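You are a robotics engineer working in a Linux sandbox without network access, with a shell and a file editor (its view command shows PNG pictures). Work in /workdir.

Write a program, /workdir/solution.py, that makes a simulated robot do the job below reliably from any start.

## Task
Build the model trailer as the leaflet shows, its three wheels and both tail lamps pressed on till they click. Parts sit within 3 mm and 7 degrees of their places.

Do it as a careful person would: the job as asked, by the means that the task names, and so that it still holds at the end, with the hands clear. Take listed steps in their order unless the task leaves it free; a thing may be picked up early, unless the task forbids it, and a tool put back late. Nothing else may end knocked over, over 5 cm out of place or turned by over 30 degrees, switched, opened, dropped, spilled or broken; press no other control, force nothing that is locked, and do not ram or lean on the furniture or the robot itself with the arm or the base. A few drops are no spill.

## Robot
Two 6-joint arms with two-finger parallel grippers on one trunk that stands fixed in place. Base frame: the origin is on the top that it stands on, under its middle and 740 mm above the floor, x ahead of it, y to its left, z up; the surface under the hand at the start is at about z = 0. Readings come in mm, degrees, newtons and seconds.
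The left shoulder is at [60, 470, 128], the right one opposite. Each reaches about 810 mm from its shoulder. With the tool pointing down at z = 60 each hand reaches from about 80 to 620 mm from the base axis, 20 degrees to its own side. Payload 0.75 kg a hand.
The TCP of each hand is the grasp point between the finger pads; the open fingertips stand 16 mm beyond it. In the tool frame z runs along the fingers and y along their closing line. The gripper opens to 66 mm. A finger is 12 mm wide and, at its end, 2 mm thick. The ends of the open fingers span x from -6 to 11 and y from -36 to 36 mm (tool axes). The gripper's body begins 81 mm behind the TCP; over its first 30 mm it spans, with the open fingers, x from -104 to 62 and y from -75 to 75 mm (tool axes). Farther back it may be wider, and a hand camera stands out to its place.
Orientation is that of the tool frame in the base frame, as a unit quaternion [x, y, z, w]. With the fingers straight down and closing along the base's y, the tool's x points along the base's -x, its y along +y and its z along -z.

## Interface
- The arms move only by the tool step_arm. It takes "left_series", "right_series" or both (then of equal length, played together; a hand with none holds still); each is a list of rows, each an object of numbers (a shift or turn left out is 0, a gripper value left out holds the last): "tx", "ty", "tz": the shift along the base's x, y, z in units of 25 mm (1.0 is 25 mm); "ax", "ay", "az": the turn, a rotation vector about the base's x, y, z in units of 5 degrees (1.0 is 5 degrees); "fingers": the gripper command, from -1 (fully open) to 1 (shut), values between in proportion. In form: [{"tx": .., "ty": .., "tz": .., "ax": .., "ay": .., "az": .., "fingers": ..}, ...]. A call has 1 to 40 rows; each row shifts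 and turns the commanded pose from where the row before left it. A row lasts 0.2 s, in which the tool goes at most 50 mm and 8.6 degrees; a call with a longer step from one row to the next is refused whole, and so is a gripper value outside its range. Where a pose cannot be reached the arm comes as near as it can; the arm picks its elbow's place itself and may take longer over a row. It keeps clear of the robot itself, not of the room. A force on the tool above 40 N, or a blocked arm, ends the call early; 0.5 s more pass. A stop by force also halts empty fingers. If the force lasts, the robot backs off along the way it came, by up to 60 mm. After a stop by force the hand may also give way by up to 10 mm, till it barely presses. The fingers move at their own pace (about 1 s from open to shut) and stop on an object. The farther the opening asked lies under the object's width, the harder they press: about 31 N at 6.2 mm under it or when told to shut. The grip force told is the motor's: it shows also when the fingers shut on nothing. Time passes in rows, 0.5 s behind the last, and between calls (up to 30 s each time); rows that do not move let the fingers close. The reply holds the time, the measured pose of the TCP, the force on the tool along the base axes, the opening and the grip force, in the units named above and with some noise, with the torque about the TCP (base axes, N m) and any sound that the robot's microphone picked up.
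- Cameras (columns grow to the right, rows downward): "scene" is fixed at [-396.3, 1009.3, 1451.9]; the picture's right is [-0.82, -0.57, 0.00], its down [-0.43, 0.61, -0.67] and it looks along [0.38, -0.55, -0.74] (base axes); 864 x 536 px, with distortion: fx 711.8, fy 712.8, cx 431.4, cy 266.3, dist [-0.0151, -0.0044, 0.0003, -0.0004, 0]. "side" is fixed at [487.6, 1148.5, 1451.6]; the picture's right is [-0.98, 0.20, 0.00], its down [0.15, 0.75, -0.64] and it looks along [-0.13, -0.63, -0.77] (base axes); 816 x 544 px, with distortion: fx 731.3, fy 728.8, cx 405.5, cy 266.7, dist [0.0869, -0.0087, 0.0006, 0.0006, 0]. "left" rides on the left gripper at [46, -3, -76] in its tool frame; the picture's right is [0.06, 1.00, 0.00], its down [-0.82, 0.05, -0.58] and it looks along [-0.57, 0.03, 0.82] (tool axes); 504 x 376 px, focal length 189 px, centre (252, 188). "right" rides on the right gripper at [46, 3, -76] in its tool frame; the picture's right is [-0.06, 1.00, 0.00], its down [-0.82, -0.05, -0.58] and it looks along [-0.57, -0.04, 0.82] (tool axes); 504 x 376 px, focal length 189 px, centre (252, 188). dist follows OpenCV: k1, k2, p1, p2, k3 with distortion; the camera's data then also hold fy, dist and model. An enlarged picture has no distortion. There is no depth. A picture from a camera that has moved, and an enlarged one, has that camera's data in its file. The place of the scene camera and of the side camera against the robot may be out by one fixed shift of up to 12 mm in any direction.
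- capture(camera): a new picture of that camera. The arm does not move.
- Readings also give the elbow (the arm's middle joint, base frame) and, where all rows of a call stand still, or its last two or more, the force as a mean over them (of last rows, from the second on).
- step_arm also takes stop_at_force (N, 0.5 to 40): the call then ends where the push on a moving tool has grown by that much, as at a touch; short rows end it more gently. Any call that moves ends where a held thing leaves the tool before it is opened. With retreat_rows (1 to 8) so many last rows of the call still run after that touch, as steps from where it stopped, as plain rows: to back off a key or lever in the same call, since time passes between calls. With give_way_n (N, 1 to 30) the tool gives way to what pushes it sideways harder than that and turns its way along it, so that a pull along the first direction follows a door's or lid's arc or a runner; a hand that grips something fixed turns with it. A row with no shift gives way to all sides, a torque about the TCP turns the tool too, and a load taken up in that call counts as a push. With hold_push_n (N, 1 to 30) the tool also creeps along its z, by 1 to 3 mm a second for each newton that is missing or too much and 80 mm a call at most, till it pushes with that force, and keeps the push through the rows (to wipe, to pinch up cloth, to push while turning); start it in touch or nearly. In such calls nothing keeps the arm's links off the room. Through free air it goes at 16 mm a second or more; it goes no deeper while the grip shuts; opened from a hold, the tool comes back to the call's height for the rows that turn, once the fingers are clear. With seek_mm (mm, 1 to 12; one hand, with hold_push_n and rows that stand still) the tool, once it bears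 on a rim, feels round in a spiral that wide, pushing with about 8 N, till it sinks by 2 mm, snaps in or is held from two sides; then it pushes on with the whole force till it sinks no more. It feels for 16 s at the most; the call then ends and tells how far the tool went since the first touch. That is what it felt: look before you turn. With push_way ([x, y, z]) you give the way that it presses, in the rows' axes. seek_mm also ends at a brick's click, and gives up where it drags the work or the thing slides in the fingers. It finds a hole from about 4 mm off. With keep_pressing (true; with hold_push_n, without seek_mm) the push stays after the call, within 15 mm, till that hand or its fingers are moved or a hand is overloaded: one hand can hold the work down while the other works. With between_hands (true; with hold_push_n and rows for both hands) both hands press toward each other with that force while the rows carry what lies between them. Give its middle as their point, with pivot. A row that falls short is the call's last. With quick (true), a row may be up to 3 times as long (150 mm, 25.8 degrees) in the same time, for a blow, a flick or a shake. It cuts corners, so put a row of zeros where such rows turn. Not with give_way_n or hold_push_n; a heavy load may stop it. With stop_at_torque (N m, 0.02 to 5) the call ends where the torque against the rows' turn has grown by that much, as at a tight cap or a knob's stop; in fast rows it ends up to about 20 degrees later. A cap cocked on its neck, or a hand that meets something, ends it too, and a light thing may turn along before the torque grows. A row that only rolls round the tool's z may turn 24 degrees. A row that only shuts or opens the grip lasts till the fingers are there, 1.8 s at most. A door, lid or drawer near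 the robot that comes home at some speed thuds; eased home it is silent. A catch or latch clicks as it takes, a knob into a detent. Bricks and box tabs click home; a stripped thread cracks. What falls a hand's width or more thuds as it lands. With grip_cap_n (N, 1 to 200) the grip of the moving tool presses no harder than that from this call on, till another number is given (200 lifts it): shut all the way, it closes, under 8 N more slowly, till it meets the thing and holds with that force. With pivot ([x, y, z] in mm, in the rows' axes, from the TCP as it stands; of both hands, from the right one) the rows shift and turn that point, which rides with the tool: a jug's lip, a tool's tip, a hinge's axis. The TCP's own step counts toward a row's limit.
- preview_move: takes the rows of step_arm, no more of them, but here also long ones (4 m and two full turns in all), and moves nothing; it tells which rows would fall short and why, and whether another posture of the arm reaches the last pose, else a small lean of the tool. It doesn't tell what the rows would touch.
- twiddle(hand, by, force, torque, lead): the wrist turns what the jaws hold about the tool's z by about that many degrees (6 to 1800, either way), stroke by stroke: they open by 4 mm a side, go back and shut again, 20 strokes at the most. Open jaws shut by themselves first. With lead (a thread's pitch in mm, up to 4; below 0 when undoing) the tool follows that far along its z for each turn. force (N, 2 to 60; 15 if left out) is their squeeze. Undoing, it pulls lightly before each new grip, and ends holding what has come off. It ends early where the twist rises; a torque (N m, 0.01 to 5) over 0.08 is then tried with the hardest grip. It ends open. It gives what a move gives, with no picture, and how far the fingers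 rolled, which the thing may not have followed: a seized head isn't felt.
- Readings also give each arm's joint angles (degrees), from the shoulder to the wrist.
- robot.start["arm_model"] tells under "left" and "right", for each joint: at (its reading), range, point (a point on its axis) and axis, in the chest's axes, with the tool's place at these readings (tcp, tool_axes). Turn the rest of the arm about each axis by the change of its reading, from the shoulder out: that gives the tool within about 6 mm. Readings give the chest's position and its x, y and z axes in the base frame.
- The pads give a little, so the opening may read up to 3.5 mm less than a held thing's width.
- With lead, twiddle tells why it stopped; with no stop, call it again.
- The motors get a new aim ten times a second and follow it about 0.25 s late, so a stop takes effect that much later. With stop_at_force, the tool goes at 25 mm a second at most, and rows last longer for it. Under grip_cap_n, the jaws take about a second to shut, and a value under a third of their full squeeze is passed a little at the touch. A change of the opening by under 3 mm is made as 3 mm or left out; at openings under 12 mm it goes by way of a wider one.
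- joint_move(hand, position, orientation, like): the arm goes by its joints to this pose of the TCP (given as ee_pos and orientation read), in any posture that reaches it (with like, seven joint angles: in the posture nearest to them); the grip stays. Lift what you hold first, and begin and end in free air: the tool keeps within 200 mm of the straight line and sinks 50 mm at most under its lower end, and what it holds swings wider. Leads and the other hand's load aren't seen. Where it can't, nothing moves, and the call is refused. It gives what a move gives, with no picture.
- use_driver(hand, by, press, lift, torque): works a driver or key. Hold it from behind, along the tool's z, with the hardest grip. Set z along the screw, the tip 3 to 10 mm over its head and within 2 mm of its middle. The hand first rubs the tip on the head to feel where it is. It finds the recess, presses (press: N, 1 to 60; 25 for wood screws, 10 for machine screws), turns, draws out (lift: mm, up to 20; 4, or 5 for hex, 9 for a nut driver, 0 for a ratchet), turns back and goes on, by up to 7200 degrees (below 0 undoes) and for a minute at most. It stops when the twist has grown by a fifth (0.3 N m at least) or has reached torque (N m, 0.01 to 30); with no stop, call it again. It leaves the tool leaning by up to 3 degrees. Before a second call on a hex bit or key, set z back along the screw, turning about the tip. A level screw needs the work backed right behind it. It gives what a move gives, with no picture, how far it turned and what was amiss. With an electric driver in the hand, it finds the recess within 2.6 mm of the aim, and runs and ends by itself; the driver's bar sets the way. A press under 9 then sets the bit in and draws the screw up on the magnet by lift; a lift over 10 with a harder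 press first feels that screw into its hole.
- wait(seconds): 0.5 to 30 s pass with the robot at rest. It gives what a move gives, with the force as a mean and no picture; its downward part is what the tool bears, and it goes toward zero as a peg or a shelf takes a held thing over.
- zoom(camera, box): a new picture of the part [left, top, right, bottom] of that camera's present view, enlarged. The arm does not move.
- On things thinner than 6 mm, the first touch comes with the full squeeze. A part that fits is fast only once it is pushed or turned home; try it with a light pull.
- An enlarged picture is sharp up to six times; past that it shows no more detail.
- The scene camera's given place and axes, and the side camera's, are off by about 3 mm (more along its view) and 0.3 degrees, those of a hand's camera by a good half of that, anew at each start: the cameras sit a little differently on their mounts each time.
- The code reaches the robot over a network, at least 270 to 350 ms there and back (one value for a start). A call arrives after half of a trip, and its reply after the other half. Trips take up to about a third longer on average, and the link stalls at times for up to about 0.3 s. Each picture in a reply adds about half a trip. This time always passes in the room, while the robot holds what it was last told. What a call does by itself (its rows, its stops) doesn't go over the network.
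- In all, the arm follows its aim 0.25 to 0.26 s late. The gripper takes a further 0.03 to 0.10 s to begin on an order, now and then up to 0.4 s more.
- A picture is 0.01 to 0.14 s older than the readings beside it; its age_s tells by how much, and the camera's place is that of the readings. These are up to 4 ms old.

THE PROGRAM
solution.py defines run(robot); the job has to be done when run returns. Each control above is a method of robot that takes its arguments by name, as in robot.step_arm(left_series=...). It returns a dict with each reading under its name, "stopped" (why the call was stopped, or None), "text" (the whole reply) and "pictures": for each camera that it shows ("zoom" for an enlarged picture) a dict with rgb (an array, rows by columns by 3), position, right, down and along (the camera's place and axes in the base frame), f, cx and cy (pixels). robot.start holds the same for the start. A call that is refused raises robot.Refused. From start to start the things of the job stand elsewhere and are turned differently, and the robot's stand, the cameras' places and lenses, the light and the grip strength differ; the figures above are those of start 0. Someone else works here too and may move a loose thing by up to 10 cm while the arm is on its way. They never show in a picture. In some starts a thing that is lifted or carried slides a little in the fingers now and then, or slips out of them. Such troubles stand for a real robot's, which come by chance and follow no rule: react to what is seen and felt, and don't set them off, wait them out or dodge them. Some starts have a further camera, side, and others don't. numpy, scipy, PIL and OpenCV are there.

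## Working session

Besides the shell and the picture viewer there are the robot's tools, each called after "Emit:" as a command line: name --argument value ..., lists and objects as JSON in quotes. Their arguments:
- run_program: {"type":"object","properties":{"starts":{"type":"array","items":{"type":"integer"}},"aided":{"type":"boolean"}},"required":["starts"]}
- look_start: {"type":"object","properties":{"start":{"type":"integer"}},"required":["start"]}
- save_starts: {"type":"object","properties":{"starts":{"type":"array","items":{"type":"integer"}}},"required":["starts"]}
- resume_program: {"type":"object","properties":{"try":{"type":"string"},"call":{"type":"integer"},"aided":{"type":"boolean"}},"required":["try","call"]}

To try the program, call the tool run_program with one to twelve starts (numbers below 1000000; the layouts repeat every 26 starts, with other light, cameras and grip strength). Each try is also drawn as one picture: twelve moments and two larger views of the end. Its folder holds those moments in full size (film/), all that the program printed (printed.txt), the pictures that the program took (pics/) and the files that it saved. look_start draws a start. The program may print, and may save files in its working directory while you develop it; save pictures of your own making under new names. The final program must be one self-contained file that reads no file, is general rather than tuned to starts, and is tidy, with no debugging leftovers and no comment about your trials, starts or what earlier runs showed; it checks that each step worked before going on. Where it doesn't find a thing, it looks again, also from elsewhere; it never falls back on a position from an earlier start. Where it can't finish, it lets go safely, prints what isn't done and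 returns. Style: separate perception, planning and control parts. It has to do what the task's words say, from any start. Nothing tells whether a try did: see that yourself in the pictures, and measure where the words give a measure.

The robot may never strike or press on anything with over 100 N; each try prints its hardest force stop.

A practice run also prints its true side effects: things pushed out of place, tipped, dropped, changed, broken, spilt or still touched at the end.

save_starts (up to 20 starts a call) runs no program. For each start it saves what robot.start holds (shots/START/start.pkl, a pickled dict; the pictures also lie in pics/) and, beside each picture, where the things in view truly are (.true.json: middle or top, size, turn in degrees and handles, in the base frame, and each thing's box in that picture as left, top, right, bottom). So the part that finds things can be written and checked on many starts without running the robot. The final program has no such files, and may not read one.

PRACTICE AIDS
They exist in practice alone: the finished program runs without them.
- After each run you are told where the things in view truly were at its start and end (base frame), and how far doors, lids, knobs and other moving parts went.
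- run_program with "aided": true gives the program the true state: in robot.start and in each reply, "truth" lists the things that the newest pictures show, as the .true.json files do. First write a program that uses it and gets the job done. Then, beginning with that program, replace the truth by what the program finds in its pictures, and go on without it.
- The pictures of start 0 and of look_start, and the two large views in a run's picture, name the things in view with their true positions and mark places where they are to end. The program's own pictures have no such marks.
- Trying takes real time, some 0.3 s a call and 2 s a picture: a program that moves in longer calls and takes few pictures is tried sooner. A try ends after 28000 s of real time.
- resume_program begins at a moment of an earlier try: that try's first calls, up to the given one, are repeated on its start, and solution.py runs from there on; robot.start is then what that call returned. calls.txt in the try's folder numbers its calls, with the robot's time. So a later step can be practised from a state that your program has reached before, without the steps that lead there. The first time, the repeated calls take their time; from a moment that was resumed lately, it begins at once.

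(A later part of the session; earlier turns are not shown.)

```bash
cd /workdir && cat src/00_head.py src/05_kin.py src/12_models.py src/14_parts.py
```

```text
"""Builds the model trailer with two soft arms, guided by their hand cameras.

The file has five parts: geometry, the shapes of the things, perception, control
of the arms, and planning with the steps of the leaflet. Lengths are in mm and
angles in degrees; a pose is a 4 x 4 matrix.
"""
import copy
import functools
import itertools

import cv2
import numpy as np
from scipy.spatial.distance import cdist
from scipy.spatial.transform import Rotation

cv2.setNumThreads(1)

# =============================================================================
# Geometry
# =============================================================================

RAD = np.pi / 180
X, Y, Z = np.eye(3)


def unit(v):
    v = np.asarray(v, float)
    return v / np.maximum(np.linalg.norm(v, axis=-1, keepdims=True), 1e-12)


def norm(v):
    return float(np.linalg.norm(v))


def wrap(angle, period=360):
    return (angle + period / 2) % period - period / 2


def pose(rotation=None, position=(0, 0, 0)):
    T = np.eye(4)
    if rotation is not None:
        T[:3, :3] = rotation
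    T[:3, 3] = position
    return T


def shift(x=0., y=0., z=0.):
    return pose(None, (x, y, z))


def turn(rotvec):
    return pose(cv2.Rodrigues(np.asarray(rotvec, float) * RAD)[0])


def rot_x(angle):
    return turn(X * angle)


def rot_y(angle):
    return turn(Y * angle)


def rot_z(angle):
    return turn(Z * angle)


def inv(T):
    return pose(T[:3, :3].T, -T[:3, :3].T @ T[:3, 3])


def apply(T, points):
    return np.asarray(points, float) @ T[:3, :3].T + T[:3, 3]


def yaw_of(T):
    return np.arctan2(T[1, 0], T[0, 0]) / RAD


def angle_between(a, b):
    return np.arccos(np.clip(unit(a) @ unit(b), -1, 1)) / RAD


def nudged(T, step):
    """T shifted by step[:3] and turned about its own origin by step[3:] (outer axes)."""
    return pose(turn(step[3:])[:3, :3] @ T[:3, :3], T[:3, 3] + step[:3])


def difference(A, B):
    """The step that nudges pose A to pose B."""
    rotvec = Rotation.from_matrix(B[:3, :3] @ A[:3, :3].T).as_rotvec(degrees=True)
    return np.concatenate([B[:3, 3] - A[:3, 3], rotvec])


def aligning(a, b):
    """The shortest turn that takes direction a to direction b."""
    axis = np.cross(unit(a), unit(b))
    if norm(axis) < 1e-9:
        axis = np.cross(a, X if abs(unit(a)[0]) < 0.9 else Y)
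    return turn(unit(axis) * angle_between(a, b))


def lattice(*ticks):
    return np.array(list(itertools.product(*ticks)), float)


def level(T, z=0.):
    """T set upright on a surface at height z."""
    return shift(T[0, 3], T[1, 3], z) @ rot_z(yaw_of(T))


# =============================================================================
# The arm's build
# =============================================================================

JOINT_AXES = (Z, Y, Y, Z, Y, Z)
LINKS = [shift(*p) for p in ((0, 0, 0), (59.55, 0, 300), (0, 0, 300), (0, 0, 0), (0, 0, 0), (0, 0, 199.7))]
# The joints' ranges, less the stretched elbow and the straight wrist.
JOINT_RANGES = np.array([(-170, 170), (-100, 66), (30, 172), (-170, 170), (12, 122), (-171, 171)])


def chain(shoulder, q):
    """The tool's pose at these joint angles, with each joint's place and axis."""
    T, places, axes = shift(*shoulder), [], []
    for angle, axis, link in zip(q, JOINT_AXES, LINKS):
        places.append(T[:3, 3])
        axes.append(T[:3, :3] @ axis)
        T = T @ turn(axis * angle) @ link
    return T, np.array(places), np.array(axes)


def joints_for(shoulder, T):
    """The joint angles that give this tool pose, or come nearest to it."""
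    wrist = apply(T, -LINKS[5][:3, 3]) - shoulder
    upper, fore = norm(LINKS[1][:3, 3]), LINKS[2][2, 3]
    crank = np.arcsin(LINKS[1][0, 3] / upper)
    bend = np.arccos(np.clip((wrist @ wrist - upper ** 2 - fore ** 2) / (2 * upper * fore), -1, 0.99))
    lean = np.arctan2(norm(wrist[:2]), wrist[2]) - np.arctan2(fore * np.sin(bend), upper + fore * np.cos(bend))
    q = np.array([np.arctan2(wrist[1], wrist[0]), lean - crank, bend + crank]) / RAD
    M = (rot_z(q[0]) @ rot_y(q[1] + q[2])).T @ T
    hand = np.arctan2(M[1, 2], M[0, 2]), np.arccos(np.clip(M[2, 2], -1, 1)), np.arctan2(M[2, 1], -M[2, 0])
    return np.concatenate([q, np.array(hand) / RAD])


def leeway(shoulder, q):
    """About how far the joints may turn till one is at its end or the elbow is beyond the table."""
    x, y, _ = shoulder + apply(rot_z(q[0]) @ rot_y(q[1]), LINKS[1][:3, 3])
    return min((q - JOINT_RANGES[:, 0]).min(), (JOINT_RANGES[:, 1] - q).min(), (535 - abs(y)) / 5, (x + 80) / 5)


def joint_loads(shoulder, q, force=np.zeros(3)):
    """The torques (N m) of the arm's weight on its joints, and those that a force of the tool takes."""
    T, places, axes = chain(shoulder, q)

    def torques(point, load, count=6):
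        return (np.cross(point - places, load) * axes).sum(1) / 1000 * (np.arange(6) < count)

    weight = (torques(apply(T, -110 * Z), -8.8 * Z) + torques(places[2:4].mean(0), -6.4 * Z, 3)
              + torques((places[1] + 2 * places[2]) / 3, -7.8 * Z, 2))
    return weight, torques(apply(T, 10 * Z), force)


def mirrors(sx=(1, -1), sy=(1, -1)):
    return [np.diag([a, b, 1., 1.]) for a in sx for b in sy]


# The chassis frame lies on the table under the middle of the four posts, with x to the rear.
DECK = 47.
AXLE = shift(8, 0, 28)
TRAILER_TOP = 90.
CHASSIS_MIDDLE = np.array([-57, 0, DECK])


def chassis_shape():
    s = Shape(2.5)
    s.box((-114, -48, 41), (96, 48, DECK), 0.7)
    for y in range(-30, 31, 10):
        s.line((-68, y, DECK + 0.1), (68, y, DECK + 0.1), Z, Z, kind=GROOVE)
    s.pocket((25.5, 17.5), (22.5, 14.5), DECK, 53)
    for M in mirrors():
        s.box((70, 38, DECK), (80, 48, 79), 0.5, "-x -y", M)
        for a, b in ((-5, -2.4), (2.4, 5)):
            s.box((64, 43 + a, DECK), (70, 43 + b, 79), 0.4, "+x", M)
            s.box((75 + a, 32, DECK), (75 + b, 38, 79), 0.4, "+y", M)
        s.rod(2.4, 79, 90, M @ shift(75, 43))
        s.box((33, 48, 41), (45, 74, 45), 0.6, "-y", shift(8) @ M)
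        s.rod(2.4, 45, 53, shift(8) @ M @ shift(39, 64))
    for M in mirrors(sx=(1,)):
        s.pocket((10.5, 17.5), (7.5, 15), DECK, 57, M @ shift(-99, 30.5))
        s.box((-7, 0, -7), (7, 53.8, 7), 1.2, "-y", AXLE @ M)
        s.box((87, 32, DECK), (91, 40, 55), 0.5, "", M)
        for x in (82, -100):
            s.rod(2.5, 2, 41, M @ shift(x, 34))
            s.ring(6, 2, T=M @ shift(x, 34))
    s.box_edges((-13, -13, DECK), (13, 13, 57), 1.0, "-y +y", shift(-99))
    s.ring(10.35, 57, 1, -1, 0.3, T=shift(-99))
    s.block((-13, -13, DECK), (13, 13, 56.7), shift(-99))
    s.box((-191, -6, 35), (-114, 6, 45), 1., "+x -x")
    s.box((-152, -8, 31), (-136, 8, 46.8), 1.2)
    s.ring(6, 2, T=shift(-178))
    s.block((-210, -6, 33), (-191, 6, 54))
    return s


TIP = 16.2


def finger_corners(back):
    """The corners of a finger's cross section, so far behind its tip."""
    x0, x1, y0, y1 = -2 - 0.37 * back, 8.1 + 0.19 * back, 0.1 * back, 1.56 + 0.46 * back
    return np.array([(x, y, TIP - back) for x, y in ((x1, y0), (x1, y1), (x0, y1), (x0, y0))])


def finger_shape(side):
    """One finger in the tool frame, with its tip on the middle plane."""
    s = Shape(1.5)
    M = np.diag([1., side, 1., 1.])
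    tip, root = finger_corners(0), finger_corners(20)
    faces = unit(np.cross(root - tip, np.roll(tip, -1, 0) - tip))
    s.solid(list(faces) + [Z], [(-FAR, n @ p) for n, p in zip(faces, tip)] + [(-60, TIP)], M)
    s.block((-20, 6, -56), (28, 26, -42), M)
    for k in range(4):
        s.line(tip[k], root[k], faces[k - 1], faces[k], T=M)
        s.line(tip[k - 1], tip[k], faces[k - 1], Z, T=M, weight=2)
    return s


def hand_shape():
    """The gripper's rail, its bracket and the wrist."""
    s = Shape()
    s.block((-25, -75, -112), (25, 75, -81))
    s.block((-104, -30, -140), (0, 30, -85))
    s.block((-35, -35, -230), (35, 35, -112))
    return s


def room_shape(stand=450.):
    """What stands round the job: the trunk, the arms' bases, any wall beside the table, and the
    leaflet's stand with its foot at this x."""
    s = Shape()
    s.drum(48, 0, 1000)
    for side in (1, -1):
        s.drum(75, 0, 170, shift(60, 470 * side))
        s.drum(110, 0, 25, shift(60, 470 * side))
        s.solid([side * Y], [(600, FAR)])
    s.solid([unit((1, 0, -0.4)), Y, Z], [(0, FAR), (-300, 280), (0, 340)], shift(stand))
    return s


CHASSIS = chassis_shape()
FINGERS = {side: finger_shape(side) for side in (1, -1)}
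HAND = hand_shape()


# =============================================================================
# The loose parts. Each frame lies in the middle of the underside; a wheel's lies
# in the middle of the tyre, with the stub pointing down.
# =============================================================================

def rounded(length, width, height, rounding, seam=None):
    s = Shape(1.2, smooth=True)
    lo, hi = np.array([-length / 2, -width / 2, 0]), np.array([length / 2, width / 2, height])
    s.box_edges(lo, hi, rounding)
    s.block(lo + 0.25 * rounding, hi - 0.25 * rounding)
    for T in (np.eye(4), rot_z(180)) if seam else ():
        s.line((hi[0], lo[1] + rounding, seam), (hi[0], hi[1] - rounding, seam), X, X, kind=GROOVE, T=T, weight=0.5)
        s.line((lo[0] + rounding, hi[1], seam), (hi[0] - rounding, hi[1], seam), Y, Y, kind=GROOVE, T=T, weight=0.5)
    return s


def wheel_shape():
    s = Shape(1.5, smooth=True, clarity=0.8)
    s.tint = DARKER
    s.rod(26, -8.5, 8.5)
    for face in (1, -1):
        s.ring(26, face * 8.8, face, 1, 0.1, weight=0.5)
        for T in map(rot_z, range(0, 360, 45)):
            s.block((17, -8, 0), (20, 8, 9.9), T @ rot_x(90 - 90 * face))
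            s.line((18, -7.5, face * 10.1), (18, 7.5, face * 10.1), unit((1, 0, 4 * face)), unit((-1, 0, 4 * face)), T=T, weight=0.5)
    s.tint = LIGHTER
    s.ring(13.25, 9.4, kind=PAINT, weight=1.5)
    s.ring(13, -8.4, -1, kind=PAINT, weight=1.5)
    s.tint = STEEL
    s.rod(2.1, -21, -12, weight=0.5)
    s.ring(2.1, -21, -1, 1, 0.5, weight=0.5)
    return s


def mudguard_shape():
    s = Shape(1.5)
    s.box((-18, -12, 14), (18, 12, 18), 0.1, "-x +x")
    top, foot = np.array([18, 0, 18]), np.array([32.3, 0, 4])
    slope = unit(foot - top)
    for M in mirrors(sy=(1,)):
        s.box((32.3, -12, 0), (46, 12, 4), 0.2, "-x", M)
        s.ring(2.95, 4, 1, -1, 0.1, T=M @ shift(39))
        s.box((0, -12, -4), (norm(foot - top), 12, 0), 0.1, "-x +x",
              M @ pose(np.array([slope, Y, np.cross(slope, Y)]).T, top))
        s.line(top - 12 * Y, top + 12 * Y, Z, np.cross(slope, Y), T=M)
    return s


def can_shape():
    s = rounded(14, 29, 34.4, 3)
    s.clarity = 0.88
    s.box((-1.3, -8.7, 37.4), (1.3, 8.7, 39.5), 0.7, weight=0.5)
    return s


def bottle_shape():
    s = Shape(1.2, smooth=True, clarity=0.82)
    s.rod(10, 0, 25)
    s.drum(7, 0, 31)
    s.ring(10, 33, 1, 1, 8.6)
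    s.tint = ANY
    s.ring(10, 0, -1, 1, 1, weight=0.5)
    s.rod(2.9, 33, 37)
    s.ring(2.9, 38, 1, 1, 0.3)
    return s


def rack_shape():
    s = Shape(2.5, clarity=0.85)
    for M in mirrors():
        s.box((-6, -6, 0), (6, 6, 8), 0.7, "-x -y", M @ shift(75, 43))
        s.ring(3, 8, 1, -1, 0.2, T=M @ shift(75, 43))
        s.box((29, 25.5, 8), (39, 29, 13), 0.5, "", M, 0.5)
        s.box((35.5, 10, 8), (39, 20, 13), 0.5, "", M, 0.5)
    for y in (-43, 43):
        s.box((-69, y - 5, 0), (69, y + 5, 8), 0.8, "-x +x")
    for x in (-75, -34, 0, 34, 75):
        s.box((x - 5, -38, 0), (x + 5, 38, 8), 0.8, "-y +y")
    return s


def board_shape(length):
    s = Shape(1.5)
    s.box((-length / 2, -2, 0), (length / 2, 2, 32), 0.8)
    s.edges[np.abs(s.edges[:, 4]) > 0.9, 14] = 5
    s.edges[np.abs(s.edges[:, 5]) > 0.9, 14] = 2
    return s


def tent_shape():
    s = rounded(70, 50, 20, 4.3)
    s.tint = ANY
    for x in (-19.05, -16.85, 16.85, 19.05):
        s.line((x, -8, 20), (x, 8, 20), Z, Z, kind=PAINT, weight=2)
    return s


class Kind:
    """A sort of part. Its colour holds the ranges of hue, saturation and brightness; its telltale
    is the share of these that nothing round it has. A grip is a point between the fingertips, the
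    closing axis and the width there. The part stays put with one of its ups pointing upward."""

    def __init__(self, name, shape, colour, grips, ups=(Z,), turns=2, telltale=True):
        self.name, self.shape, self.grips = name, shape, grips
        shape.colour, shape.telltale = colour, colour if telltale is True else telltale
        self.symmetries = [rot_z(360 * k / turns) for k in range(turns)]
        self.round = turns > 2
        self.points = shape.surface()
        self.middle = (self.points.min(0) + self.points.max(0)) / 2
        self.radius = np.linalg.norm(self.points - self.middle, axis=1).max()
        self.rests = [shift(z=-(self.points @ up).min()) @ aligning(up, Z) for up in ups]

    def nearest(self, T, other):
        """The pose that looks like T and is turned least from another."""
        if self.round:
            return pose((aligning(other[:3, 2], T[:3, 2]) @ other)[:3, :3], T[:3, 3])
        return min((T @ S for S in self.symmetries), key=lambda U: norm(difference(U, other)[3:]))


WOOD, PLANKS = ((24, 44), (0.42, 0.9), (25, 300)), ((27, 41), (0.59, 0.85), (25, 300))
WHEEL = Kind("wheel", wheel_shape(), ((-180, 180), (0, 0.22), (0, 70)),
             [((0, 0, 0), Y, 52.4), ((18, 0, 0), Z, 20)], (X, -Z, unit((0.45, 0, 1))), 24)
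MUDGUARD = Kind("mudguard", mudguard_shape(), ((60, 130), (0.12, 0.9), (15, 300)), [((0, 0, 16), Y, 24)], (Z, Y, -Z))
LAMP = Kind("tail lamp", rounded(12, 18, 15, 1.6, 10), ((20, 45), (0.75, 9), (15, 300)), [((0, 0, 9), Y, 18), ((0, 0, 9), X, 12)], (Z, X, Y, -Z))
CHEST = Kind("tool chest", rounded(44, 28, 24, 1.6, 18.3), ((45, 65), (0.7, 9), (15, 300)),
             [((0, 0, 15), Y, 28), ((0, 0, 15), X, 44)], (Z, Y, X))
CAN = Kind("jerry can", can_shape(), ((-20, 18), (0.4, 9), (15, 300)), [((0, 0, 25), Y, 29), ((0, 0, 25), X, 14)], (Z, X, Y))
BOTTLE = Kind("gas bottle", bottle_shape(), ((-180, -60), (0.1, 9), (15, 300)), [((0, 0, 20), Y, 20)], (Z, X), 24,
              ((-170, -100), (0.3, 9), (15, 300)))
LONG_BOARD = Kind("long board", board_shape(139), WOOD, [((0, 0, 22), Y, 4)], (Z, Y), telltale=PLANKS)
SHORT_BOARD = Kind("short board", board_shape(75), WOOD, [((0, 0, 22), Y, 4)], (Z, Y), telltale=PLANKS)
RACK = Kind("roof rack", rack_shape(), ((-180, 180), (0, 0.2), (40, 300)), [((0, 0, 5), X, 10)], telltale=None)
TENT = Kind("tent case", tent_shape(), ((28, 60), (0.15, 0.5), (35, 300)), [((0, 0, 12), Y, 50)], telltale=None)
BOARDS = (LONG_BOARD, SHORT_BOARD)
KINDS = (WHEEL, MUDGUARD, LAMP, CHEST, CAN, BOTTLE, RACK, TENT, *BOARDS)
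```

```bash
cd /workdir && cat src/42_routes.py src/44_grasps.py
```

```text
# =============================================================================
# Planning: clear ways for the hands
# =============================================================================

DOWN = np.diag([-1., 1, -1, 1])
LOOSE_TOP = 60.


HAND_POINTS = np.vstack([lattice((-25, 25), (-75, -40, 0, 40, 75), (-81, -111)),
                         lattice((-104, -65), (-30, 0, 30), (-85, -140)),
                         lattice((62,), (-15, 15), (-70, -111)),
                         lattice((-35, 35), (-35, 35), (-150, -190, -230))])


@functools.lru_cache(64)
def finger_points(gap, backs=(0, 3, 7, 12, 18, 25, 33, 42, 52, 62)):
    corners = np.array([finger_corners(back) for back in backs])
    points = np.concatenate([corners + share * (corners[:, ::-1] - corners) for share in (0, 0.2, 0.4)])
    points = points.reshape(-1, 3) + Y * gap / 2
    return np.vstack([points, points * (1, -1, 1)])


def hand_points(gap):
    return np.vstack([HAND_POINTS, finger_points(gap, (0, 30, 60))[::3]])


def within_reach(arm, T, reach=594.):
    """T, drawn toward the shoulder as far as the arm's length asks."""
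    wrist = apply(T, -LINKS[5][:3, 3]) - arm.shoulder
    excess = norm(wrist[:2]) - np.sqrt(max(reach ** 2 - wrist[2] ** 2, 0))
    return shift(*-max(excess, 0) * unit(wrist[:2])) @ T


def elbow_room(arm, T, load=()):
    """How far the hand at T, with these points of its load, is from the room and the other hand."""
    points = apply(T, np.vstack([hand_points(arm.gap), *load]))
    others = apply(arm.other.tool, hand_points(arm.other.gap))
    return min(arm.rig.room.clearance(points).min(), cdist(points, others).min() - 15)


def viewpoint(arm, target, bearing, slant, distance, roll=0., offset=20.):
    """The tool pose whose camera sees a target at offset degrees from the fingers' direction. It
    looks slant degrees off the vertical and bearing degrees off the line from the shoulder."""
    line = np.asarray(target, float) - arm.shoulder
    sight = rot_z(np.arctan2(line[1], line[0]) / RAD + bearing) @ rot_y(-slant) @ DOWN @ rot_z(roll)
    return shift(*target) @ sight @ shift(z=-distance) @ rot_y(offset) @ shift(*-arm.calibration.mount[:3, 3])


def vantage(arm, target, slant, distance):
    """A pose that the arm reaches and whose camera sees a target at about this slant, if there is one."""
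    tilts = sorted(itertools.product(range(-30, 61, 10), (0, 40, -40)), key=lambda t: abs(t[0]) + abs(t[1]) / 2)
    for more, bearing in tilts:
        T = viewpoint(arm, target, bearing, slant + more, distance, offset=10)
        if abs(slant + more) < 60 and leeway(arm.shoulder, arm.joints(T)) > 0 and elbow_room(arm, T) > 20:
            return T
    return None


def route(arm, goal, floor, load=()):
    """Joint angles that lead to a pose: up till everything is above floor, across, and down."""
    points = np.vstack([hand_points(OPEN), *load])

    def raised(T, height):
        return within_reach(arm, shift(z=max(0, height - apply(T, points)[:, 2].min())) @ T)

    def rise(T, height):
        lift = raised(T, height)[2, 3] - T[2, 3]
        return [arm.joints(within_reach(arm, shift(z=z) @ T)) for z in np.linspace(0, lift, int(lift / 20 + 1.99))[1:]]

    def sweep(a, b, height):
        count = int((np.abs(b - a) / (4, 4, 5, 7, 7, 7)).max()) + 1
        path = []
        for q in np.linspace(a, b, count + 1)[1:]:
            higher = arm.joints(raised(arm.calibration.tool(q), height - 3))
            path.append(q + wrap(higher - q))
        return path

    best = None
    for height, tuck in ((0, 0), (0, 25), (50, 0), (50, 25), (50, 45), (120, 45)):
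        up = [arm.q] + rise(arm.tool, floor + height)
        down = rise(goal, floor + height)[::-1] + [arm.joints(goal)]
        middle = (up[-1] + down[0]) / 2 + np.array([0, -0.8, 1, 0, -0.2, 0]) * tuck
        across = sweep(up[-1], middle, floor + height) + sweep(middle, down[0], floor + height)
        room = [min(elbow_room(arm, arm.calibration.tool(q), load), 15 + 5 * leeway(arm.shoulder, q))
                for q in [up[-1]] + across]
        if best is None or min(room) > best[0]:
            best = min(room), up[1:] + across + down[1:]
        if min(room) >= min(15, room[0], room[-1]) - 1:
            break
    return best[1]


# =============================================================================
# Planning: where the parts go and how to hold them
# =============================================================================

PINCH = np.array([3., 0., 11.])


class Seat:
    """A part's place in the chassis frame; it slides there along its own -z, over this depth."""

    def __init__(self, name, kind, T, depth, clicks=False):
        self.name, self.kind, self.T, self.depth, self.clicks = name, kind, T, depth, clicks
        self.sideways = abs(T[2, 2]) < 0.5
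        self.short = 3. if self.sideways else 0.

    def target(self, chassis):
        """Where a hand lets go of the part."""
        return chassis @ self.T @ shift(z=self.short)

    def nearest(self, T):
        """The seated pose that a part at T comes to with the least turn."""
        return self.kind.nearest(self.T, T)

    def offset(self, T):
        """How far a part at T is shifted and turned off its seat, in the seat's axes."""
        return (difference(self.nearest(T), T).reshape(2, 3) @ self.T[:3, :3]).ravel()

    def holds(self, T, out=0.):
        """Whether a part at T sits well within what the task allows, or only so much farther out."""
        off = self.offset(T)
        return np.hypot(norm(off[:2]), max(0, off[2] - out)) < 2.2 and norm(off[3:]) < 5.5 + out


SIDES = (("left", -1), ("right", 1))
LEAFLET = [
    [Seat(f"{n} wheel", WHEEL, AXLE @ rot_x(-90 * s) @ shift(z=64), 11, True) for n, s in SIDES],
    [Seat(f"{n} mudguard", MUDGUARD, shift(8, 64 * s, 45), 10) for n, s in SIDES],
    [Seat(f"{n} tail lamp", LAMP, shift(89, 36 * s, DECK), 8, True) for n, s in SIDES],
    [Seat("tool chest", CHEST, shift(z=DECK), 6)],
    [*(Seat(f"{n} jerry can", CAN, shift(-99, 30.5 * s, DECK), 10) for n, s in SIDES),
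     Seat("gas bottle", BOTTLE, shift(-99, 0, DECK), 10)],
    [Seat("spare wheel", WHEEL, shift(-144, 0, 57), 11, True)],
    [Seat(f"{n} side board", LONG_BOARD, shift(0, 43 * s, DECK), 32) for n, s in SIDES],
    [Seat(f"{n} end board", SHORT_BOARD, shift(75 * s, 0, DECK) @ rot_z(90), 32) for n, s in (("front", -1), ("rear", 1))],
    [Seat("roof rack", RACK, shift(z=79), 12)],
    [Seat("tent case", TENT, shift(z=87), 5)],
]
SEATS = [seat for step in LEAFLET for seat in step]


def missing_parts(scene):
    """How many parts of each kind are neither on the trailer nor known to be somewhere."""
    known = [thing.kind for thing in [*scene.loose, *scene.mounted] + [arm.held for arm in scene.arms if arm.held]]
    return {kind: max(0, sum(seat.kind is kind for seat in SEATS) - known.count(kind)) for kind in KINDS}


class Grasp:
    """A way to hold a part; T is the tool's pose in the part's frame."""

    def __init__(self, point, closing, approach, width):
        self.point, self.width = np.array(point, float), width
        self.T = pose(np.array([np.cross(closing, approach), closing, approach]).T, point) @ shift(*-PINCH)

    def centred(self, H):
        """A part's pose in the tool frame after the fingers have shut on it."""
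        point = apply(H, self.point)
        return shift(*point * (1, 0, 1)) @ aligning(H[:3, :3] @ self.T[:3, 1], Y) @ shift(*-point) @ H


def grasps_at(grips, angles):
    """The grasps at these grips, from above and turned by these angles about the closing axis."""
    for point, axis, width in grips:
        for angle, flip in itertools.product([0] if axis[2] else angles, (1, -1)):
            yield Grasp(point, flip * axis, -X if axis[2] else turn(axis * angle)[:3, :3] @ -Z, width)


GRASPS = {kind: [grasp for grasp in grasps_at(kind.grips, np.arange(-180, 180, 7.5))
                 if apply(inv(grasp.T), kind.points)[:, 2].min() > -50] for kind in KINDS}


def hand_room(T, gap, obstacles):
    """How far a hand at T is from obstacles, each a shape with its pose; the body counts as nearer."""
    fingers, room = finger_points(gap), 30.
    for shape, U in obstacles:
        to_shape = inv(U) @ T
        points = apply(inv(to_shape), shape.edges[:, :3])
        near = (np.abs(points[:, :2]) < (130, 100)).all(1) & (points[:, 2] < TIP + 20)
        if near.any():
            points, rounding = points[near], shape.edges[near, 12]
            points[:, 1] = np.abs(points[:, 1])
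            room = min(room, shape.clearance(apply(to_shape, fingers)).min(),
                       (FINGERS[1].clearance(points - Y * gap / 2) - rounding).min(), HAND.clearance(points).min() - 12)
    return room


def ease(arm, T, gap, obstacles, floor, ways):
    """How well a hand can stand at T, draw back, and move off by each of these shifts; below 0 it cannot."""
    slant = np.arccos(np.clip(-T[2, 2], -1, 1)) / RAD
    if slant > 65 or norm(apply(T, -LINKS[5][:3, 3]) - arm.shoulder) > 620:
        return -100.
    poses = [T, T @ shift(z=-40)] + [shift(*way) @ T for way in ways]
    joints = [arm.joints(U) for U in poses]
    margin = min(leeway(arm.shoulder, q) for q in joints) / 2
    margin = min(margin, 4 * (apply(T, finger_points(gap))[:, 2].min() - floor), apply(T, HAND_POINTS)[:, 2].min() - floor - 15)
    if margin > 0:
        margin = min(margin, min(arm.rig.room.clearance(apply(U, HAND_POINTS)).min() for U in poses) / 3 - 2,
                     hand_room(T, gap, obstacles))
    strain = (slant / 30) ** 2 + (max(0, 60 - joints[0][2]) / 18) ** 2 + (joints[0][5] / 130) ** 2
    return margin if margin <= 0 else 12 + min(margin, 3) + 0.1 * min(margin, 8) - strain


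def pick_opening(grasp):
    return min(OPEN, grasp.width + 9)


def drop_opening(grasp):
    return grasp.width + 4


class Plan:
    """Which arm takes which part with which grasp, and the poses of the part before and after;
    each is the one among the part's symmetries that suits the grasp."""

    def __init__(self, score, part, arm, grasp, source, target):
        self.score, self.part, self.arm, self.grasp, self.source, self.target = score, part, arm, grasp, source, target


def best_way(arm, kind, grasp, place, *terms):
    """The ease of a grasp on a part at a place, and the pose among its symmetries that gives it."""
    return max(((ease(arm, place @ S @ grasp.T, *terms), place @ S) for S in kind.symmetries), key=lambda way: way[0])


def way_to_pick(scene, arm, part, grasp):
    floor = min(part.points[:, 2].min(), LEVELS[1])
    return best_way(arm, part.kind, grasp, part.T, pick_opening(grasp), scene.obstacles(part.middle, part), floor, [30 * Z])


def way_to_put(scene, arm, part, grasp, target, depth=0):
    """The ease of sliding a part over this depth to a target, and the part's best pose there."""
    out = target[:3, 2] * (depth + 8) if depth else 10 * Z
    obstacles = scene.obstacles(target[:3, 3], part)
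    return best_way(arm, part.kind, grasp, target, drop_opening(grasp), obstacles, 0, [out, out + 20 * Z])


def all_ways(way, scene, part, *terms):
    """What the function way tells for each arm and grasp that will do."""
    ways = {(arm, grasp): way(scene, arm, part, grasp, *terms) for arm in scene.arms for grasp in GRASPS[part.kind]}
    return {hold: way for hold, way in ways.items() if way[0] > 0}


def best_of(plans):
    return max(filter(None, plans), key=lambda plan: plan.score, default=None)


def joined(part, picks, puts):
    """The best plan that picks and puts a part with one arm and one grasp, if there is any."""
    return best_of(Plan(picks[hold][0] + 1.5 * puts[hold][0], part, *hold, picks[hold][1], puts[hold][1])
                   for hold in picks if hold in puts)


def free_spot(scene, arm, part):
    """The place on the bare table where this arm has most room to set a part down."""
    taken = [TABLE_CELLS[scene.bareness < 0], [(FAR, 0, 0)]] + [p.points for p in scene.loose if p is not part]
    cells = lattice(range(130, 431, 10), range(-220, 221, 10), (0,))
    room = np.min([cdist(cells[:, :2], np.vstack(taken)[:, :2]).min(1), scene.rig.room.clearance(cells + 5 * Z) - 30,
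                   HULL.clearance(apply(inv(scene.chassis), cells)) - 15], 0)
    stretch = np.linalg.norm((cells - arm.shoulder)[:, :2], axis=1)
    return cells[np.argmax(np.minimum(room, part.kind.radius + 40) - 0.05 * np.abs(stretch - 360) - np.maximum(stretch - 520, 0))]


def resting_poses(scene, arm, part):
    spot = free_spot(scene, arm, part)
    return [shift(*spot) @ rot_z(yaw) @ shift(*-apply(rest, part.kind.middle)[:2]) @ rest
            for rest in part.kind.rests for yaw in range(0, 180 if abs(rest[2, 2]) > 0.95 else 360, 30)]


def ways_to_rest(scene, part):
    return [all_ways(way_to_put, scene, part, T) for arm in scene.arms for T in resting_poses(scene, arm, part)]


def plan_relay(scene, part, picks, puts):
    """The first of the fewest moves over the table that lead from these ways to pick to these ways to put."""
    def best_onward(ways):
        plans = [(plan.score + score, plan) for score, onward in stations if (plan := joined(part, ways, onward))]
        return max(plans, key=lambda p: p[0], default=(0, None))

    stations, rests = [(0, puts)], ways_to_rest(scene, part)
    for _ in range(3):
        stations = [(score, ways) for ways in rests if (score := best_onward(ways)[0])]
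        if plan := best_onward(picks)[1]:
            return plan
    return None


def plan_clearing(scene, part):
    """The plan that sets a part where there is room, the same way up."""
    picks = all_ways(way_to_pick, scene, part)
    spots = [T for arm in scene.arms for T in resting_poses(scene, arm, part) if abs(T[2, 2] - part.T[2, 2]) < 0.4]
    return best_of(joined(part, picks, all_ways(way_to_put, scene, part, T)) for T in spots[::2])


def plan_move(scene, seats):
    """The plan that takes a loose part to one of these seats, with that seat. Failing that, it sets
    a part on the table, to be gripped anew or to be out of the way."""
    picks, puts = {}, {}
    for seat in seats:
        parts = [part for part in scene.loose if part.kind is seat.kind]
        picks.update({part: all_ways(way_to_pick, scene, part) for part in parts if part not in picks})
        puts[seat] = all_ways(way_to_put, scene, parts[-1], seat.target(scene.chassis), seat.depth)
        plan = best_of(joined(part, picks[part], puts[seat]) for part in parts)
        if plan:
            return plan, seat
    for seat, part in itertools.product(seats, picks):
        plan = part.kind is seat.kind and picks[part] and puts[seat] and plan_relay(scene, part, picks[part], puts[seat])
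        if plan:
            return plan, None
    hemmed = [part.middle for part in picks] if any(puts.values()) else [seats[0].target(scene.chassis)[:3, 3]]
    for part in sorted(scene.loose, key=lambda p: cdist(p.points, hemmed).min()):
        plan = part not in picks and cdist(part.points, hemmed).min() < 60 and plan_clearing(scene, part)
        if plan:
            return plan, None
    raise Trouble(f"no grasp takes the {seats[0].name} to its place")


# =============================================================================
# Planning: bringing the chassis to where both arms reach all of it
# =============================================================================

WORK_POSE = shift(225, 22) @ rot_z(180)
HULL = Shape()
for corner, opposite in (((-114, -48), (96, 48)), ((-38, -76), (54, 76)), ((-210, -10), (-114, 10))):
    HULL.block((*corner, -FAR), (*opposite, FAR))
HULL_CORNERS = np.array([(-210, 0, 45), (96, 48, 45), (96, -48, 45), (96, 0, 45), (-114, 48, 45), (-114, -48, 45)])
CHASSIS_GRIPS = [((0, 0, 52.7), X, 51), ((0, 0, 52.7), Y, 35)]


def chassis_paths(scene, goal):
    """Ways for the chassis, best first, each with its room among the loose parts: to a pivot, round it, and to the goal."""
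    start, points = scene.chassis, np.vstack([(FAR, 0, 0)] + [p.points[::3] for p in scene.loose if abs(p.middle[1]) < 300])
    first, last = (apply(T, CHASSIS_MIDDLE)[:2] for T in (start, goal))
    yaw, swing = yaw_of(start), wrap(yaw_of(goal) - yaw_of(start))
    keys = [[(*first, 0), (*last, swing)]]
    for pivot, angle in itertools.product(grid(60, 20)[:, :2] + (285, 0), (swing, swing - 360 * np.sign(swing))):
        keys.append([(*first, 0), (*pivot, 0), (*pivot, angle), (*last, angle)])
    paths = []
    for key in map(np.array, keys):
        legs = [np.linspace(a, b, int((np.abs(b - a) / (12, 12, 5)).max()) + 2)[1:] for a, b in zip(key, key[1:])]
        poses = [shift(x, y) @ rot_z(yaw + angle) @ shift(*-CHASSIS_MIDDLE[:2]) for x, y, angle in np.vstack(legs)]
        room = min(HULL.clearance(apply(inv(T), points)).min() for T in poses)
        walls = min(scene.rig.room.clearance(apply(T, HULL_CORNERS)).min() for T in poses)
        paths.append((0.1 * len(poses) - np.clip(room, 0, 20) - 3 * min(walls, 15), room, poses))
    return [path[1:] for path in sorted(paths, key=lambda path: path[0])]


def plan_chassis_move(scene, goal):
    """The arm, the grasp and the poses that bring the chassis as far toward the goal as one grip can."""
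    options = []
    for rank, (room, poses) in enumerate(chassis_paths(scene, goal)[:6]):
        lifted = [shift(z=10 if room > 5 else LOOSE_TOP + 8) @ T for T in [scene.chassis] + poses]
        for arm, grasp in itertools.product(scene.arms, grasps_at(CHASSIS_GRIPS, (-15, 0, 15))):
            score = ease(arm, scene.chassis @ grasp.T, pick_opening(grasp), [(scene.trailer, shift(z=-3) @ scene.chassis)], 0, [45 * Z])
            count = len(list(itertools.takewhile(lambda T: leeway(arm.shoulder, arm.joints(T @ grasp.T)) > 1, lifted)))
            if score > 0 and count > 1:
                options.append((40 * count / len(lifted) + score + grasp.width / 8 - rank, arm, grasp, lifted[:count]))
    return max(options, key=lambda option: option[0])[1:] if options else None
```

```bash
cd /workdir && cat src/30_eyes.py src/28_detect.py
```

```text
# =============================================================================
# Perception: keeping track of the chassis and the parts with the hand cameras
# =============================================================================

class Trouble(Exception):
    """A step did not work out as it should."""


class Part:
    """A part with its pose: on the table, or in the tool frame while it is held."""

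    def __init__(self, kind, T, grasp=None):
        self.kind, self.T, self.grasp = kind, T, grasp

    @property
    def middle(self):
        return apply(self.T, self.kind.middle)

    @property
    def points(self):
        return apply(self.T, self.kind.points[::len(self.kind.points) // 60 + 1])


def hand_screens(tool, gap):
    """The parts of a hand that may stand between a camera and a thing."""
    return [(FINGERS[side], tool @ shift(0, side * gap / 2), 1.2) for side in FINGERS] + [(HAND, tool, 2)]


def look(arm, points, margin=0., screens=()):
    """An enlarged picture of the hand camera that holds these points and a margin (mm) round them."""
    camera = arm.lens.moved(arm.tool @ arm.calibration.mount)
    size = np.array([camera.width, camera.height], float)
    around = np.reshape(points, (-1, 1, 3)) + margin * grid(1, 1, camera.T[:3, :2].T)
    pixels = np.clip(camera.project(around.reshape(-1, 3)), 0, size)
    half = size * np.clip(((np.ptp(pixels, axis=0) + 12) / size).max(), 1 / 6, 1) / 2
    middle = np.clip((pixels.min(0) + pixels.max(0)) / 2, half, size - half)
    box = np.round(np.concatenate([middle - half, middle + half])).tolist()
    view = View(arm.rig.call("zoom", camera=arm.name, box=box)["pictures"]["zoom"], arm.cast)
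    arm.q = joints_for(arm.shoulder, view.given @ inv(arm.calibration.given_mount))
    hands = hand_screens(arm.tool, arm.gap) + hand_screens(arm.other.tool, arm.other.gap)
    return view.moved(arm.tool @ arm.calibration.mount, hands + list(screens))


ON_TABLE = certainty((20, 20, 2), (0.4, 0.4, 10))
TABLE_CELLS = lattice(range(70, 500, 10), range(-320, 321, 10), (0,))
TABLE_GREY = (-180, 180), (0, 0.2), (45, 300)


class Scene:
    """What is known of the things on the table: the trailer as built so far, and the loose parts."""

    def __init__(self, rig):
        self.rig, self.arms = rig, rig.arms
        self.chassis = None
        self.trailer = CHASSIS
        self.mounted, self.clicked = {}, set()
        self.loose, self.last_places = [], []
        self.bareness = np.zeros(len(TABLE_CELLS))

    def mount(self, seat, T):
        """Notes a part as sitting at T in the chassis frame, or with None as gone from its seat."""
        self.mounted = {s: U for s, U in {**self.mounted, seat: T}.items() if U is not None}
        self.trailer = Shape().add(CHASSIS)
        for s, U in self.mounted.items():
            self.trailer.add(s.kind.shape, U, s.kind is RACK)

    def obstacles(self, near, but=None):
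        parts = [(p.kind.shape, p.T) for p in self.loose if p is not but and norm(p.middle - near) < 130 + p.kind.radius]
        return parts + [(self.trailer, self.chassis)]

    def screens(self, near, but=None):
        return [(shape, T, 0.5) for shape, T in self.obstacles(near, but)] + self.held_screens()

    def held_screens(self):
        return [(arm.held.kind.shape, arm.tool @ arm.held.T, 1.5) for arm in self.arms if arm.held]

    def chassis_points(self):
        return apply(self.chassis, CHASSIS.surface()[::20])

    def track_chassis(self, arm):
        """Finds the chassis anew in a picture of this arm."""
        view = look(arm, self.chassis_points(), 5, self.held_screens())
        fit = fit_shape(self.trailer, self.chassis, [view], ON_TABLE, 6)
        centre, yaw = apply(self.chassis, CHASSIS_MIDDLE), yaw_of(self.chassis)
        for reach, swing in ((25, 9), (130, 60)):
            if fit.support < 0.74:
                if reach > 50:
                    view = look(arm, centre + grid(220, 110), 0, self.held_screens())
                found = search_chassis(self.trailer, view, centre, reach, yaw + np.arange(-swing, swing + 1, 3), ON_TABLE)
                fit = max(fit, found, key=lambda f: f.score)
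        trace("track", arm.name, fit.support, fit.count, difference(self.chassis, fit.T), view=view, items=[(self.trailer, fit.T)])
        if fit.support < 0.62 or fit.count < 60:
            raise Trouble("the chassis was not seen")
        self.chassis = level(fit.T)
        return fit.T

    def spot(self, arm, points, wanted):
        """Adds the loose parts that this arm's camera shows round these points, up to so many of each kind."""
        def known():
            return [(p.kind.shape, p.T, 0.5) for p in self.loose] + [(self.trailer, self.chassis, 0.), (arm.rig.room, np.eye(4), 0.)]

        view = look(arm, points, 0, known())
        free = open_pixels(view)
        for kind, count in wanted.items():
            for place, lie in (blob_places if kind.shape.telltale else outline_places)(kind, view, free) if count else ():
                if not count or any(p.kind.shape.clearance(apply(inv(p.T), [place]))[0] < 3 for p in self.loose):
                    continue
                close = look(arm, place, 1.15 * kind.radius + 10, known())
                fit = identify(kind, close, place, lie)
                good = convincing(kind, fit, close) and arm.rig.room.clearance(apply(fit.T, kind.points)).min() > -15
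                trace("found" if good else "nofind", kind.name, fit.support, apply(fit.T, kind.middle), fit.T[2, :3], view=close, items=[(kind.shape, fit.T)])
                if good:
                    self.loose.append(Part(kind, fit.T))
                    count -= 1
        trace("survey", arm.name, view=view)
        pixels = view.project(TABLE_CELLS)[None]
        seen = view.shows(pixels) * sample(open_pixels(view.moved(view.T, view.screens + known())), pixels)
        self.bareness += (seen * (2 * sample(view.mask(TABLE_GREY), pixels) - 1))[0]

    def refit(self, arm, part):
        """Fits a loose part anew from close by; one that is not there is forgotten."""
        view = look(arm, part.points, 8, self.screens(part.middle, part))
        fit = fit_resting(part.kind, part.T, view, 6)
        if fit.support < 0.7:
            fit = max(fit, identify(part.kind, view, part.middle, part.T), key=lambda f: f.score)
        trace("refit", part.kind.name, fit.support, difference(part.T, fit.T), view=view, items=[(part.kind.shape, fit.T)])
        if fit.support < 0.55:
            self.loose.remove(part)
            self.last_places.append(part.middle)
            raise Trouble(f"the {part.kind.name} is not where it was seen")
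        part.T = part.kind.nearest(fit.T, part.T)

    def locate(self, arm, seat):
        """The pose of the part in a seat as this arm sees it, without a view of the chassis."""
        T = self.chassis @ self.mounted[seat]
        view = look(arm, apply(T, seat.kind.points), 8, [(CHASSIS, self.chassis, 0.)])
        fit = fit_shape(seat.kind.shape, T, [view], certainty(3, 0.5), 5)
        trace("locate", seat.name, fit.support, difference(T, fit.T), view=view, items=[(seat.kind.shape, fit.T)])
        if fit.support < 0.5:
            raise Trouble(f"the {seat.name} is not where it was left")
        return fit.T

    def register(self, arm, seat, points):
        """A close picture of these points, with its camera placed in the chassis frame."""
        around = apply(self.chassis, seat.T[:3, 3] * (0.7, 0.4, 0) + grid(80, 80) + DECK * Z)
        views = [look(arm, around, 10), look(arm, points, 8)]
        steps = np.pad(grid(9, 6), ((0, 0), (0, 3)))
        fit = seek_shape(self.trailer, arm.outlook @ self.chassis, views, ON_TABLE, steps, 0.76, self.held_screens())
        if fit.support < 0.55:
            trace("register failed", arm.name, fit.support, fit.count, views=views, items=[(self.trailer, fit.T)])
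            raise Trouble("the chassis was not seen")
        to_chassis = inv(fit.T)
        screens = [(shape, to_chassis @ T, grow) for shape, T, grow in views[1].screens]
        return views[1].moved(to_chassis @ views[1].T, screens + [(self.trailer, np.eye(4), 0.)]), fit

    def stereo(self, arm, seat, points):
        """Views of these points from both hands in the chassis frame, and the chassis as this arm sees it."""
        (far, by_other), (near, by_own) = (self.register(a, seat, points) for a in (arm.other, arm))
        self.note = (np.array([by_other.support, by_own.support]), "moved", difference(arm.other.outlook @ self.chassis, by_other.T)[[0, 1, 5]], "cams", difference(by_other.T, by_own.T)[[0, 1, 2, 5]])
        self.chassis = level(by_own.T)
        arm.outlook, arm.other.outlook = by_own.T @ inv(self.chassis), by_other.T @ inv(self.chassis)
        return [far, near], by_own.T

    def gauge(self, arm, seat):
        """Measures how the arm holds its part, near its seat; gives the chassis as this arm sees it."""
        held = arm.held
        views, chassis = self.stereo(arm, seat, np.vstack([apply(arm.tool, held.points), apply(self.chassis, seat.T[:3, 3])]))
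        tool = inv(chassis) @ arm.tool
        pinch = apply(tool @ held.T, held.grasp.point)
        slips = [difference(tool @ held.T, shift(*pinch + way) @ turn(angle * tool[:3, 1]) @ shift(*-pinch) @ tool @ held.T)
                 for angle in (0, -12, 12, -28, 28) for way in grid(7, 7, (tool[:3, 0], tool[:3, 2]))]
        prior = certainty((3, 1, 3), (0.8, 5, 0.8), tool)
        fit = seek_shape(held.kind.shape, tool @ held.T, views, prior, slips, 0.74)
        trace("gauge", fit.support, "off", seat.offset(fit.T), "inhand", difference(held.T, inv(tool) @ fit.T), *self.note,
              views=views, items=[(self.trailer, np.eye(4)), (held.kind.shape, fit.T)], dump=(tool, held.T))
        if fit.support < 0.45:
            raise Trouble(f"the {held.kind.name} was not seen in the fingers")
        held.T = held.kind.nearest(inv(tool) @ fit.T, held.T)
        return chassis

    def inspect(self, arm, seat):
        """Measures how the part in a seat sits; one that is not there is forgotten."""
        T = self.mounted[seat]
        self.mount(seat, None)
        try:
            views, _ = self.stereo(arm, seat, apply(self.chassis @ T, seat.kind.points))
        finally:
            self.mount(seat, T)
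        steps = np.pad(grid(5, 5, (X, Y, Z)), ((0, 0), (0, 3)))
        fit = seek_shape(seat.kind.shape, T, views, certainty(3, 3), steps, 0.74)
        trace("inspect", seat.name, fit.support, "off", seat.offset(fit.T), *self.note, views=views, items=[(self.trailer, np.eye(4)), (seat.kind.shape, fit.T)])
        self.mount(seat, fit.T if fit.support > 0.45 else None)
        if seat not in self.mounted:
            self.last_places.append(apply(self.chassis, T[:3, 3]))
            raise Trouble(f"the {seat.name} is not in its place")


# =============================================================================
# Perception: telling the parts in a picture
# =============================================================================

# The heights of the table, of a tray and of the battens on it.
LEVELS = (0., 6., 14.)


def open_pixels(view):
    """1 where none of the view's screens shows."""
    pixels = np.stack(np.meshgrid(np.arange(2, view.width, 4), np.arange(2, view.height, 4)), -1)
    ends = view.on_level(pixels.reshape(-1, 2), 0)
    free = np.ones(len(ends), bool)
    for shape, T, grow in view.screens:
        free[free] = ~shape.hides(apply(inv(T), view.T[:3, 3]), apply(inv(T), ends[free]), grow + 1)
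    return cv2.resize(free.reshape(pixels.shape[:2]).astype(np.uint8), (view.width, view.height))


def blob_places(kind, view, free):
    """The places of the patches that have a part's telltale colour and about its size."""
    mask = cv2.morphologyEx(view.mask(kind.shape.telltale).astype(np.uint8) & free, cv2.MORPH_CLOSE, None)
    _, _, stats, centres = cv2.connectedComponentsWithStats(cv2.morphologyEx(mask, cv2.MORPH_OPEN, np.ones((5, 5))))
    places = []
    for (_, _, width, height, area), centre in zip(stats[1:], centres[1:]):
        place = view.on_level(centre, 4 + apply(kind.rests[0], kind.middle)[2])
        size = kind.radius * view.scale(place)
        if 0.15 < area / size ** 2 < 6 and size / 2 < max(width, height) < 4.5 * size:
            places.append((area, place))
    return [(place, None) for _, place in sorted(places, key=lambda p: -p[0])[:6]]


def outline_places(kind, view, free, most=3, cell=1.5):
    """The places and lies at which the picture, seen from straight above, has a part's outline."""
    corners = view.on_level([(0, 0), (view.width, 0), (0, view.height), (view.width, view.height)], 0)[:, :2]
    lo, hi = np.maximum(corners.min(0), (0, -620)), np.minimum(corners.max(0), (620, 620))
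    cells = np.stack(np.meshgrid(*(np.arange(a, b, cell) for a, b in zip(lo, hi)), 0), -1)[:, :, 0]
    pad = int(kind.radius / cell) + 2
    found = []
    for rest in kind.rests:
        rest = shift(*-apply(rest, kind.middle)[:2]) @ rest
        rows, points, out, _ = kind.shape.outline(apply(inv(rest), 1e4 * Z))
        points, out, weights = apply(rest, points), out @ rest[:3, :3].T, kind.shape.edges[rows, 14]
        keep = (np.arange(len(rows)) % (len(rows) // 120 + 1) == 0) | (weights > 1)
        height = LEVELS[1] + np.median(points[:, 2])
        pixels = view.project(cells + height * Z)
        maps = edge_maps(sample(view.smooth, pixels), 1.5)[0] * view.shows(pixels) * sample(free, pixels)
        maps = np.pad(maps, ((0, 0), (pad, pad), (pad, pad)))
        best, yaws = np.zeros((2, *cells.shape[:2]), np.float32)
        for yaw in np.arange(0, 180, 2.):
            R = rot_z(yaw)[:2, :3]
            total = np.zeros_like(best)
            for (x, y), k, w in zip(np.round(points[keep] @ R.T / cell).astype(int) + pad,
                                    direction_bins(out[keep] @ R.T), weights[keep] / weights[keep].sum()):
                total += np.float32(w) * maps[k, y:y + best.shape[0], x:x + best.shape[1]]
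            yaws[total > best] = yaw
            best = np.maximum(best, total)
        best *= sample(cv2.dilate(view.mask(kind.shape.colour), None), pixels)
        peaks = (best == cv2.dilate(best, np.ones((25, 25), np.uint8))) & (best > 0.08)
        found += [(best[y, x], cells[y, x] + height * Z, rot_z(yaws[y, x]) @ rest) for y, x in np.argwhere(peaks)]
    return [(place, lie) for _, place, lie in sorted(found, key=lambda f: -f[0])[:most]]


def lying_flat(kind, T):
    """T, turned about the part's middle into the nearest way of resting."""
    ups = [T[:3, :3] @ S[:3, :3] @ rest[2, :3] for rest in kind.rests for S in kind.symmetries]
    middle = apply(T, kind.middle)
    return shift(*middle) @ aligning(max(ups, key=lambda up: up[2]), Z) @ shift(*-middle) @ T


def stub_evidence(T, view):
    """How much speaks for a wheel's stub being where this pose has it."""
    outline = Outline(WHEEL.shape, T, view)
    if not (outline.tints == STEEL).any():
        return 0.
    outline.measure(T, 6)
    return (outline.match(T, 2.)[1] - 0.4)[outline.tints == STEEL].sum()


def fit_resting(kind, start, view, reach):
    """Fits a part that lies on the table or a tray, or that leans on something."""
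    rough = fit_shape(kind.shape, start, [view], certainty((20, 20, 3), (1, 1, 20)), reach)
    if kind is WHEEL and abs(rough.T[2, 2]) < 0.5:
        rough.T = max((rough.T, rough.T @ rot_x(180)), key=lambda T: stub_evidence(T, view))

    def bottom(T):
        return apply(T, kind.points)[:, 2].min()

    def at_height(T, height):
        sight = apply(T, kind.middle) - view.T[:3, 3]
        return shift(*sight * (height - bottom(T)) / sight[2]) @ T

    leaning = fit_shape(kind.shape, rough.T, [view], certainty((20, 20, 3), (6, 6, 20)), 3)
    leaning.T = at_height(leaning.T, max(0, bottom(leaning.T)))
    fits = [(-0.08, leaning)]
    for height in LEVELS if bottom(start) < 30 else [bottom(start)]:
        flat = at_height(lying_flat(kind, rough.T), height)
        fit = fit_shape(kind.shape, flat, [view], certainty((20, 20, 0.4), (0.1, 0.1, 20)), 2.5)
        fits.append((-0.002 * abs(height - bottom(start)), fit))
    return max(fits, key=lambda f: f[0] + f[1].support)[1]


def identify(kind, view, place, lie=None, reach=12.):
    """The best fit of a part whose middle is near a place, lying about so or else in any way."""
    step = min(20, 4 / kind.radius / RAD)
    if lie is None:
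        lies = [rot_z(yaw) @ rest for rest in kind.rests
                for yaw in np.arange(0, 360 if abs(rest[2, 2]) < 0.95 else 1 if kind.round else 180, step)]
    else:
        lies = [rot_z(yaw) @ lie for yaw in step * np.arange(-1, 1.1, 0.5)]
    poses = []
    for T in lies:
        middle = apply(T, kind.middle)
        height = LEVELS[1] + middle[2] - apply(T, kind.points)[:, 2].min()
        sight = place - view.T[:3, 3]
        spot = place + (sight * (height - place[2]) / sight[2] if lie is None else 0)
        poses.append(shift(*(spot - middle)[:2], height - middle[2]) @ T)
    found = search_shape(kind.shape, poses, view, grid(reach, 2), max(1.5, 2 * view.scale(place)), best=40, most=120)
    starts = []
    for _, T in found:
        if len(starts) < 6 and all(norm(difference(T, U)[3:]) > 2.5 * step for U in starts):
            starts.append(T)
    rough = [fit_shape(kind.shape, T, [view], certainty((20, 20, 4), (2, 2, 20)), 5) for T in starts]
    fits = [fit_resting(kind, f.T, view, 2) for f in sorted(rough, key=lambda f: -f.score)[:2]]
    return max(fits, key=lambda f: f.score, default=Fit(poses[0]))


def both_ends_found(fit):
    """Whether the edges at both ends along x were found, as they are not for a short board on a long one."""
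    outline = fit.outlines[0]
    trust = outline.match(fit.T, 1.)[1]
    length = outline.shape.edges[:, 0].max() - 0.3
    return all(trust[end].sum() > 0.45 * end.sum() + 1 for end in (outline.places[:, 0] > length, outline.places[:, 0] < -length))


def convincing(kind, fit, view, support=0.6):
    """Whether most of the part is in view, and most of that was found."""
    whole = copy.copy(view)
    whole.screens, whole.centre, whole.width, whole.height = [], view.centre + FAR, 2 * FAR, 2 * FAR
    return (fit.support > support and fit.count > 0.55 * len(Outline(kind.shape, fit.T, whole).places)
            and (kind not in BOARDS or both_ends_found(fit)))


def stand_foot(view, nearest=430, farthest=620):
    """The x of the first long edge across the table, which is the foot of the leaflet's stand."""
    xs, ys = np.arange(nearest, farthest, 2.), np.arange(-110, 91, 4.)
    strengths = []
    for slope in np.arange(-0.12, 0.13, 0.02):
        cells = np.stack(np.broadcast_arrays(xs[:, None] + slope * ys, ys, 0.), -1)
        before, after = (view.project(cells + step * X) for step in (-2, 2))
        change = np.abs(np.log((sample(view.tones, after)[..., 0] + 8) / (sample(view.tones, before)[..., 0] + 8)))
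        strengths.append(np.median(change * view.shows(before) * view.shows(after), axis=1))
    trace("stand", xs[np.argmax(np.max(strengths, 0) > 0.06)], np.max(strengths, 0)[:80].reshape(-1, 4).max(1), view=view)
    return xs[np.argmax(np.max(strengths, 0) > 0.06)]


def search_chassis(trailer, view, centre, reach, yaws, prior):
    """The best fit of the chassis, with its middle within reach of centre, at one of these yaws."""
    poses = [shift(*centre[:2]) @ rot_z(yaw) @ shift(*-CHASSIS_MIDDLE[:2]) for yaw in yaws]
    scale = view.f / norm(view.T[:3, 3] - (*centre[:2], DECK))
    found = search_shape(trailer, poses, view, grid(reach, 5), max(1.5, 3.5 * scale), best=6)
    return max((fit_shape(trailer, T, [view], prior, 6) for _, T in found), key=lambda f: f.score, default=Fit(poses[0]))
```

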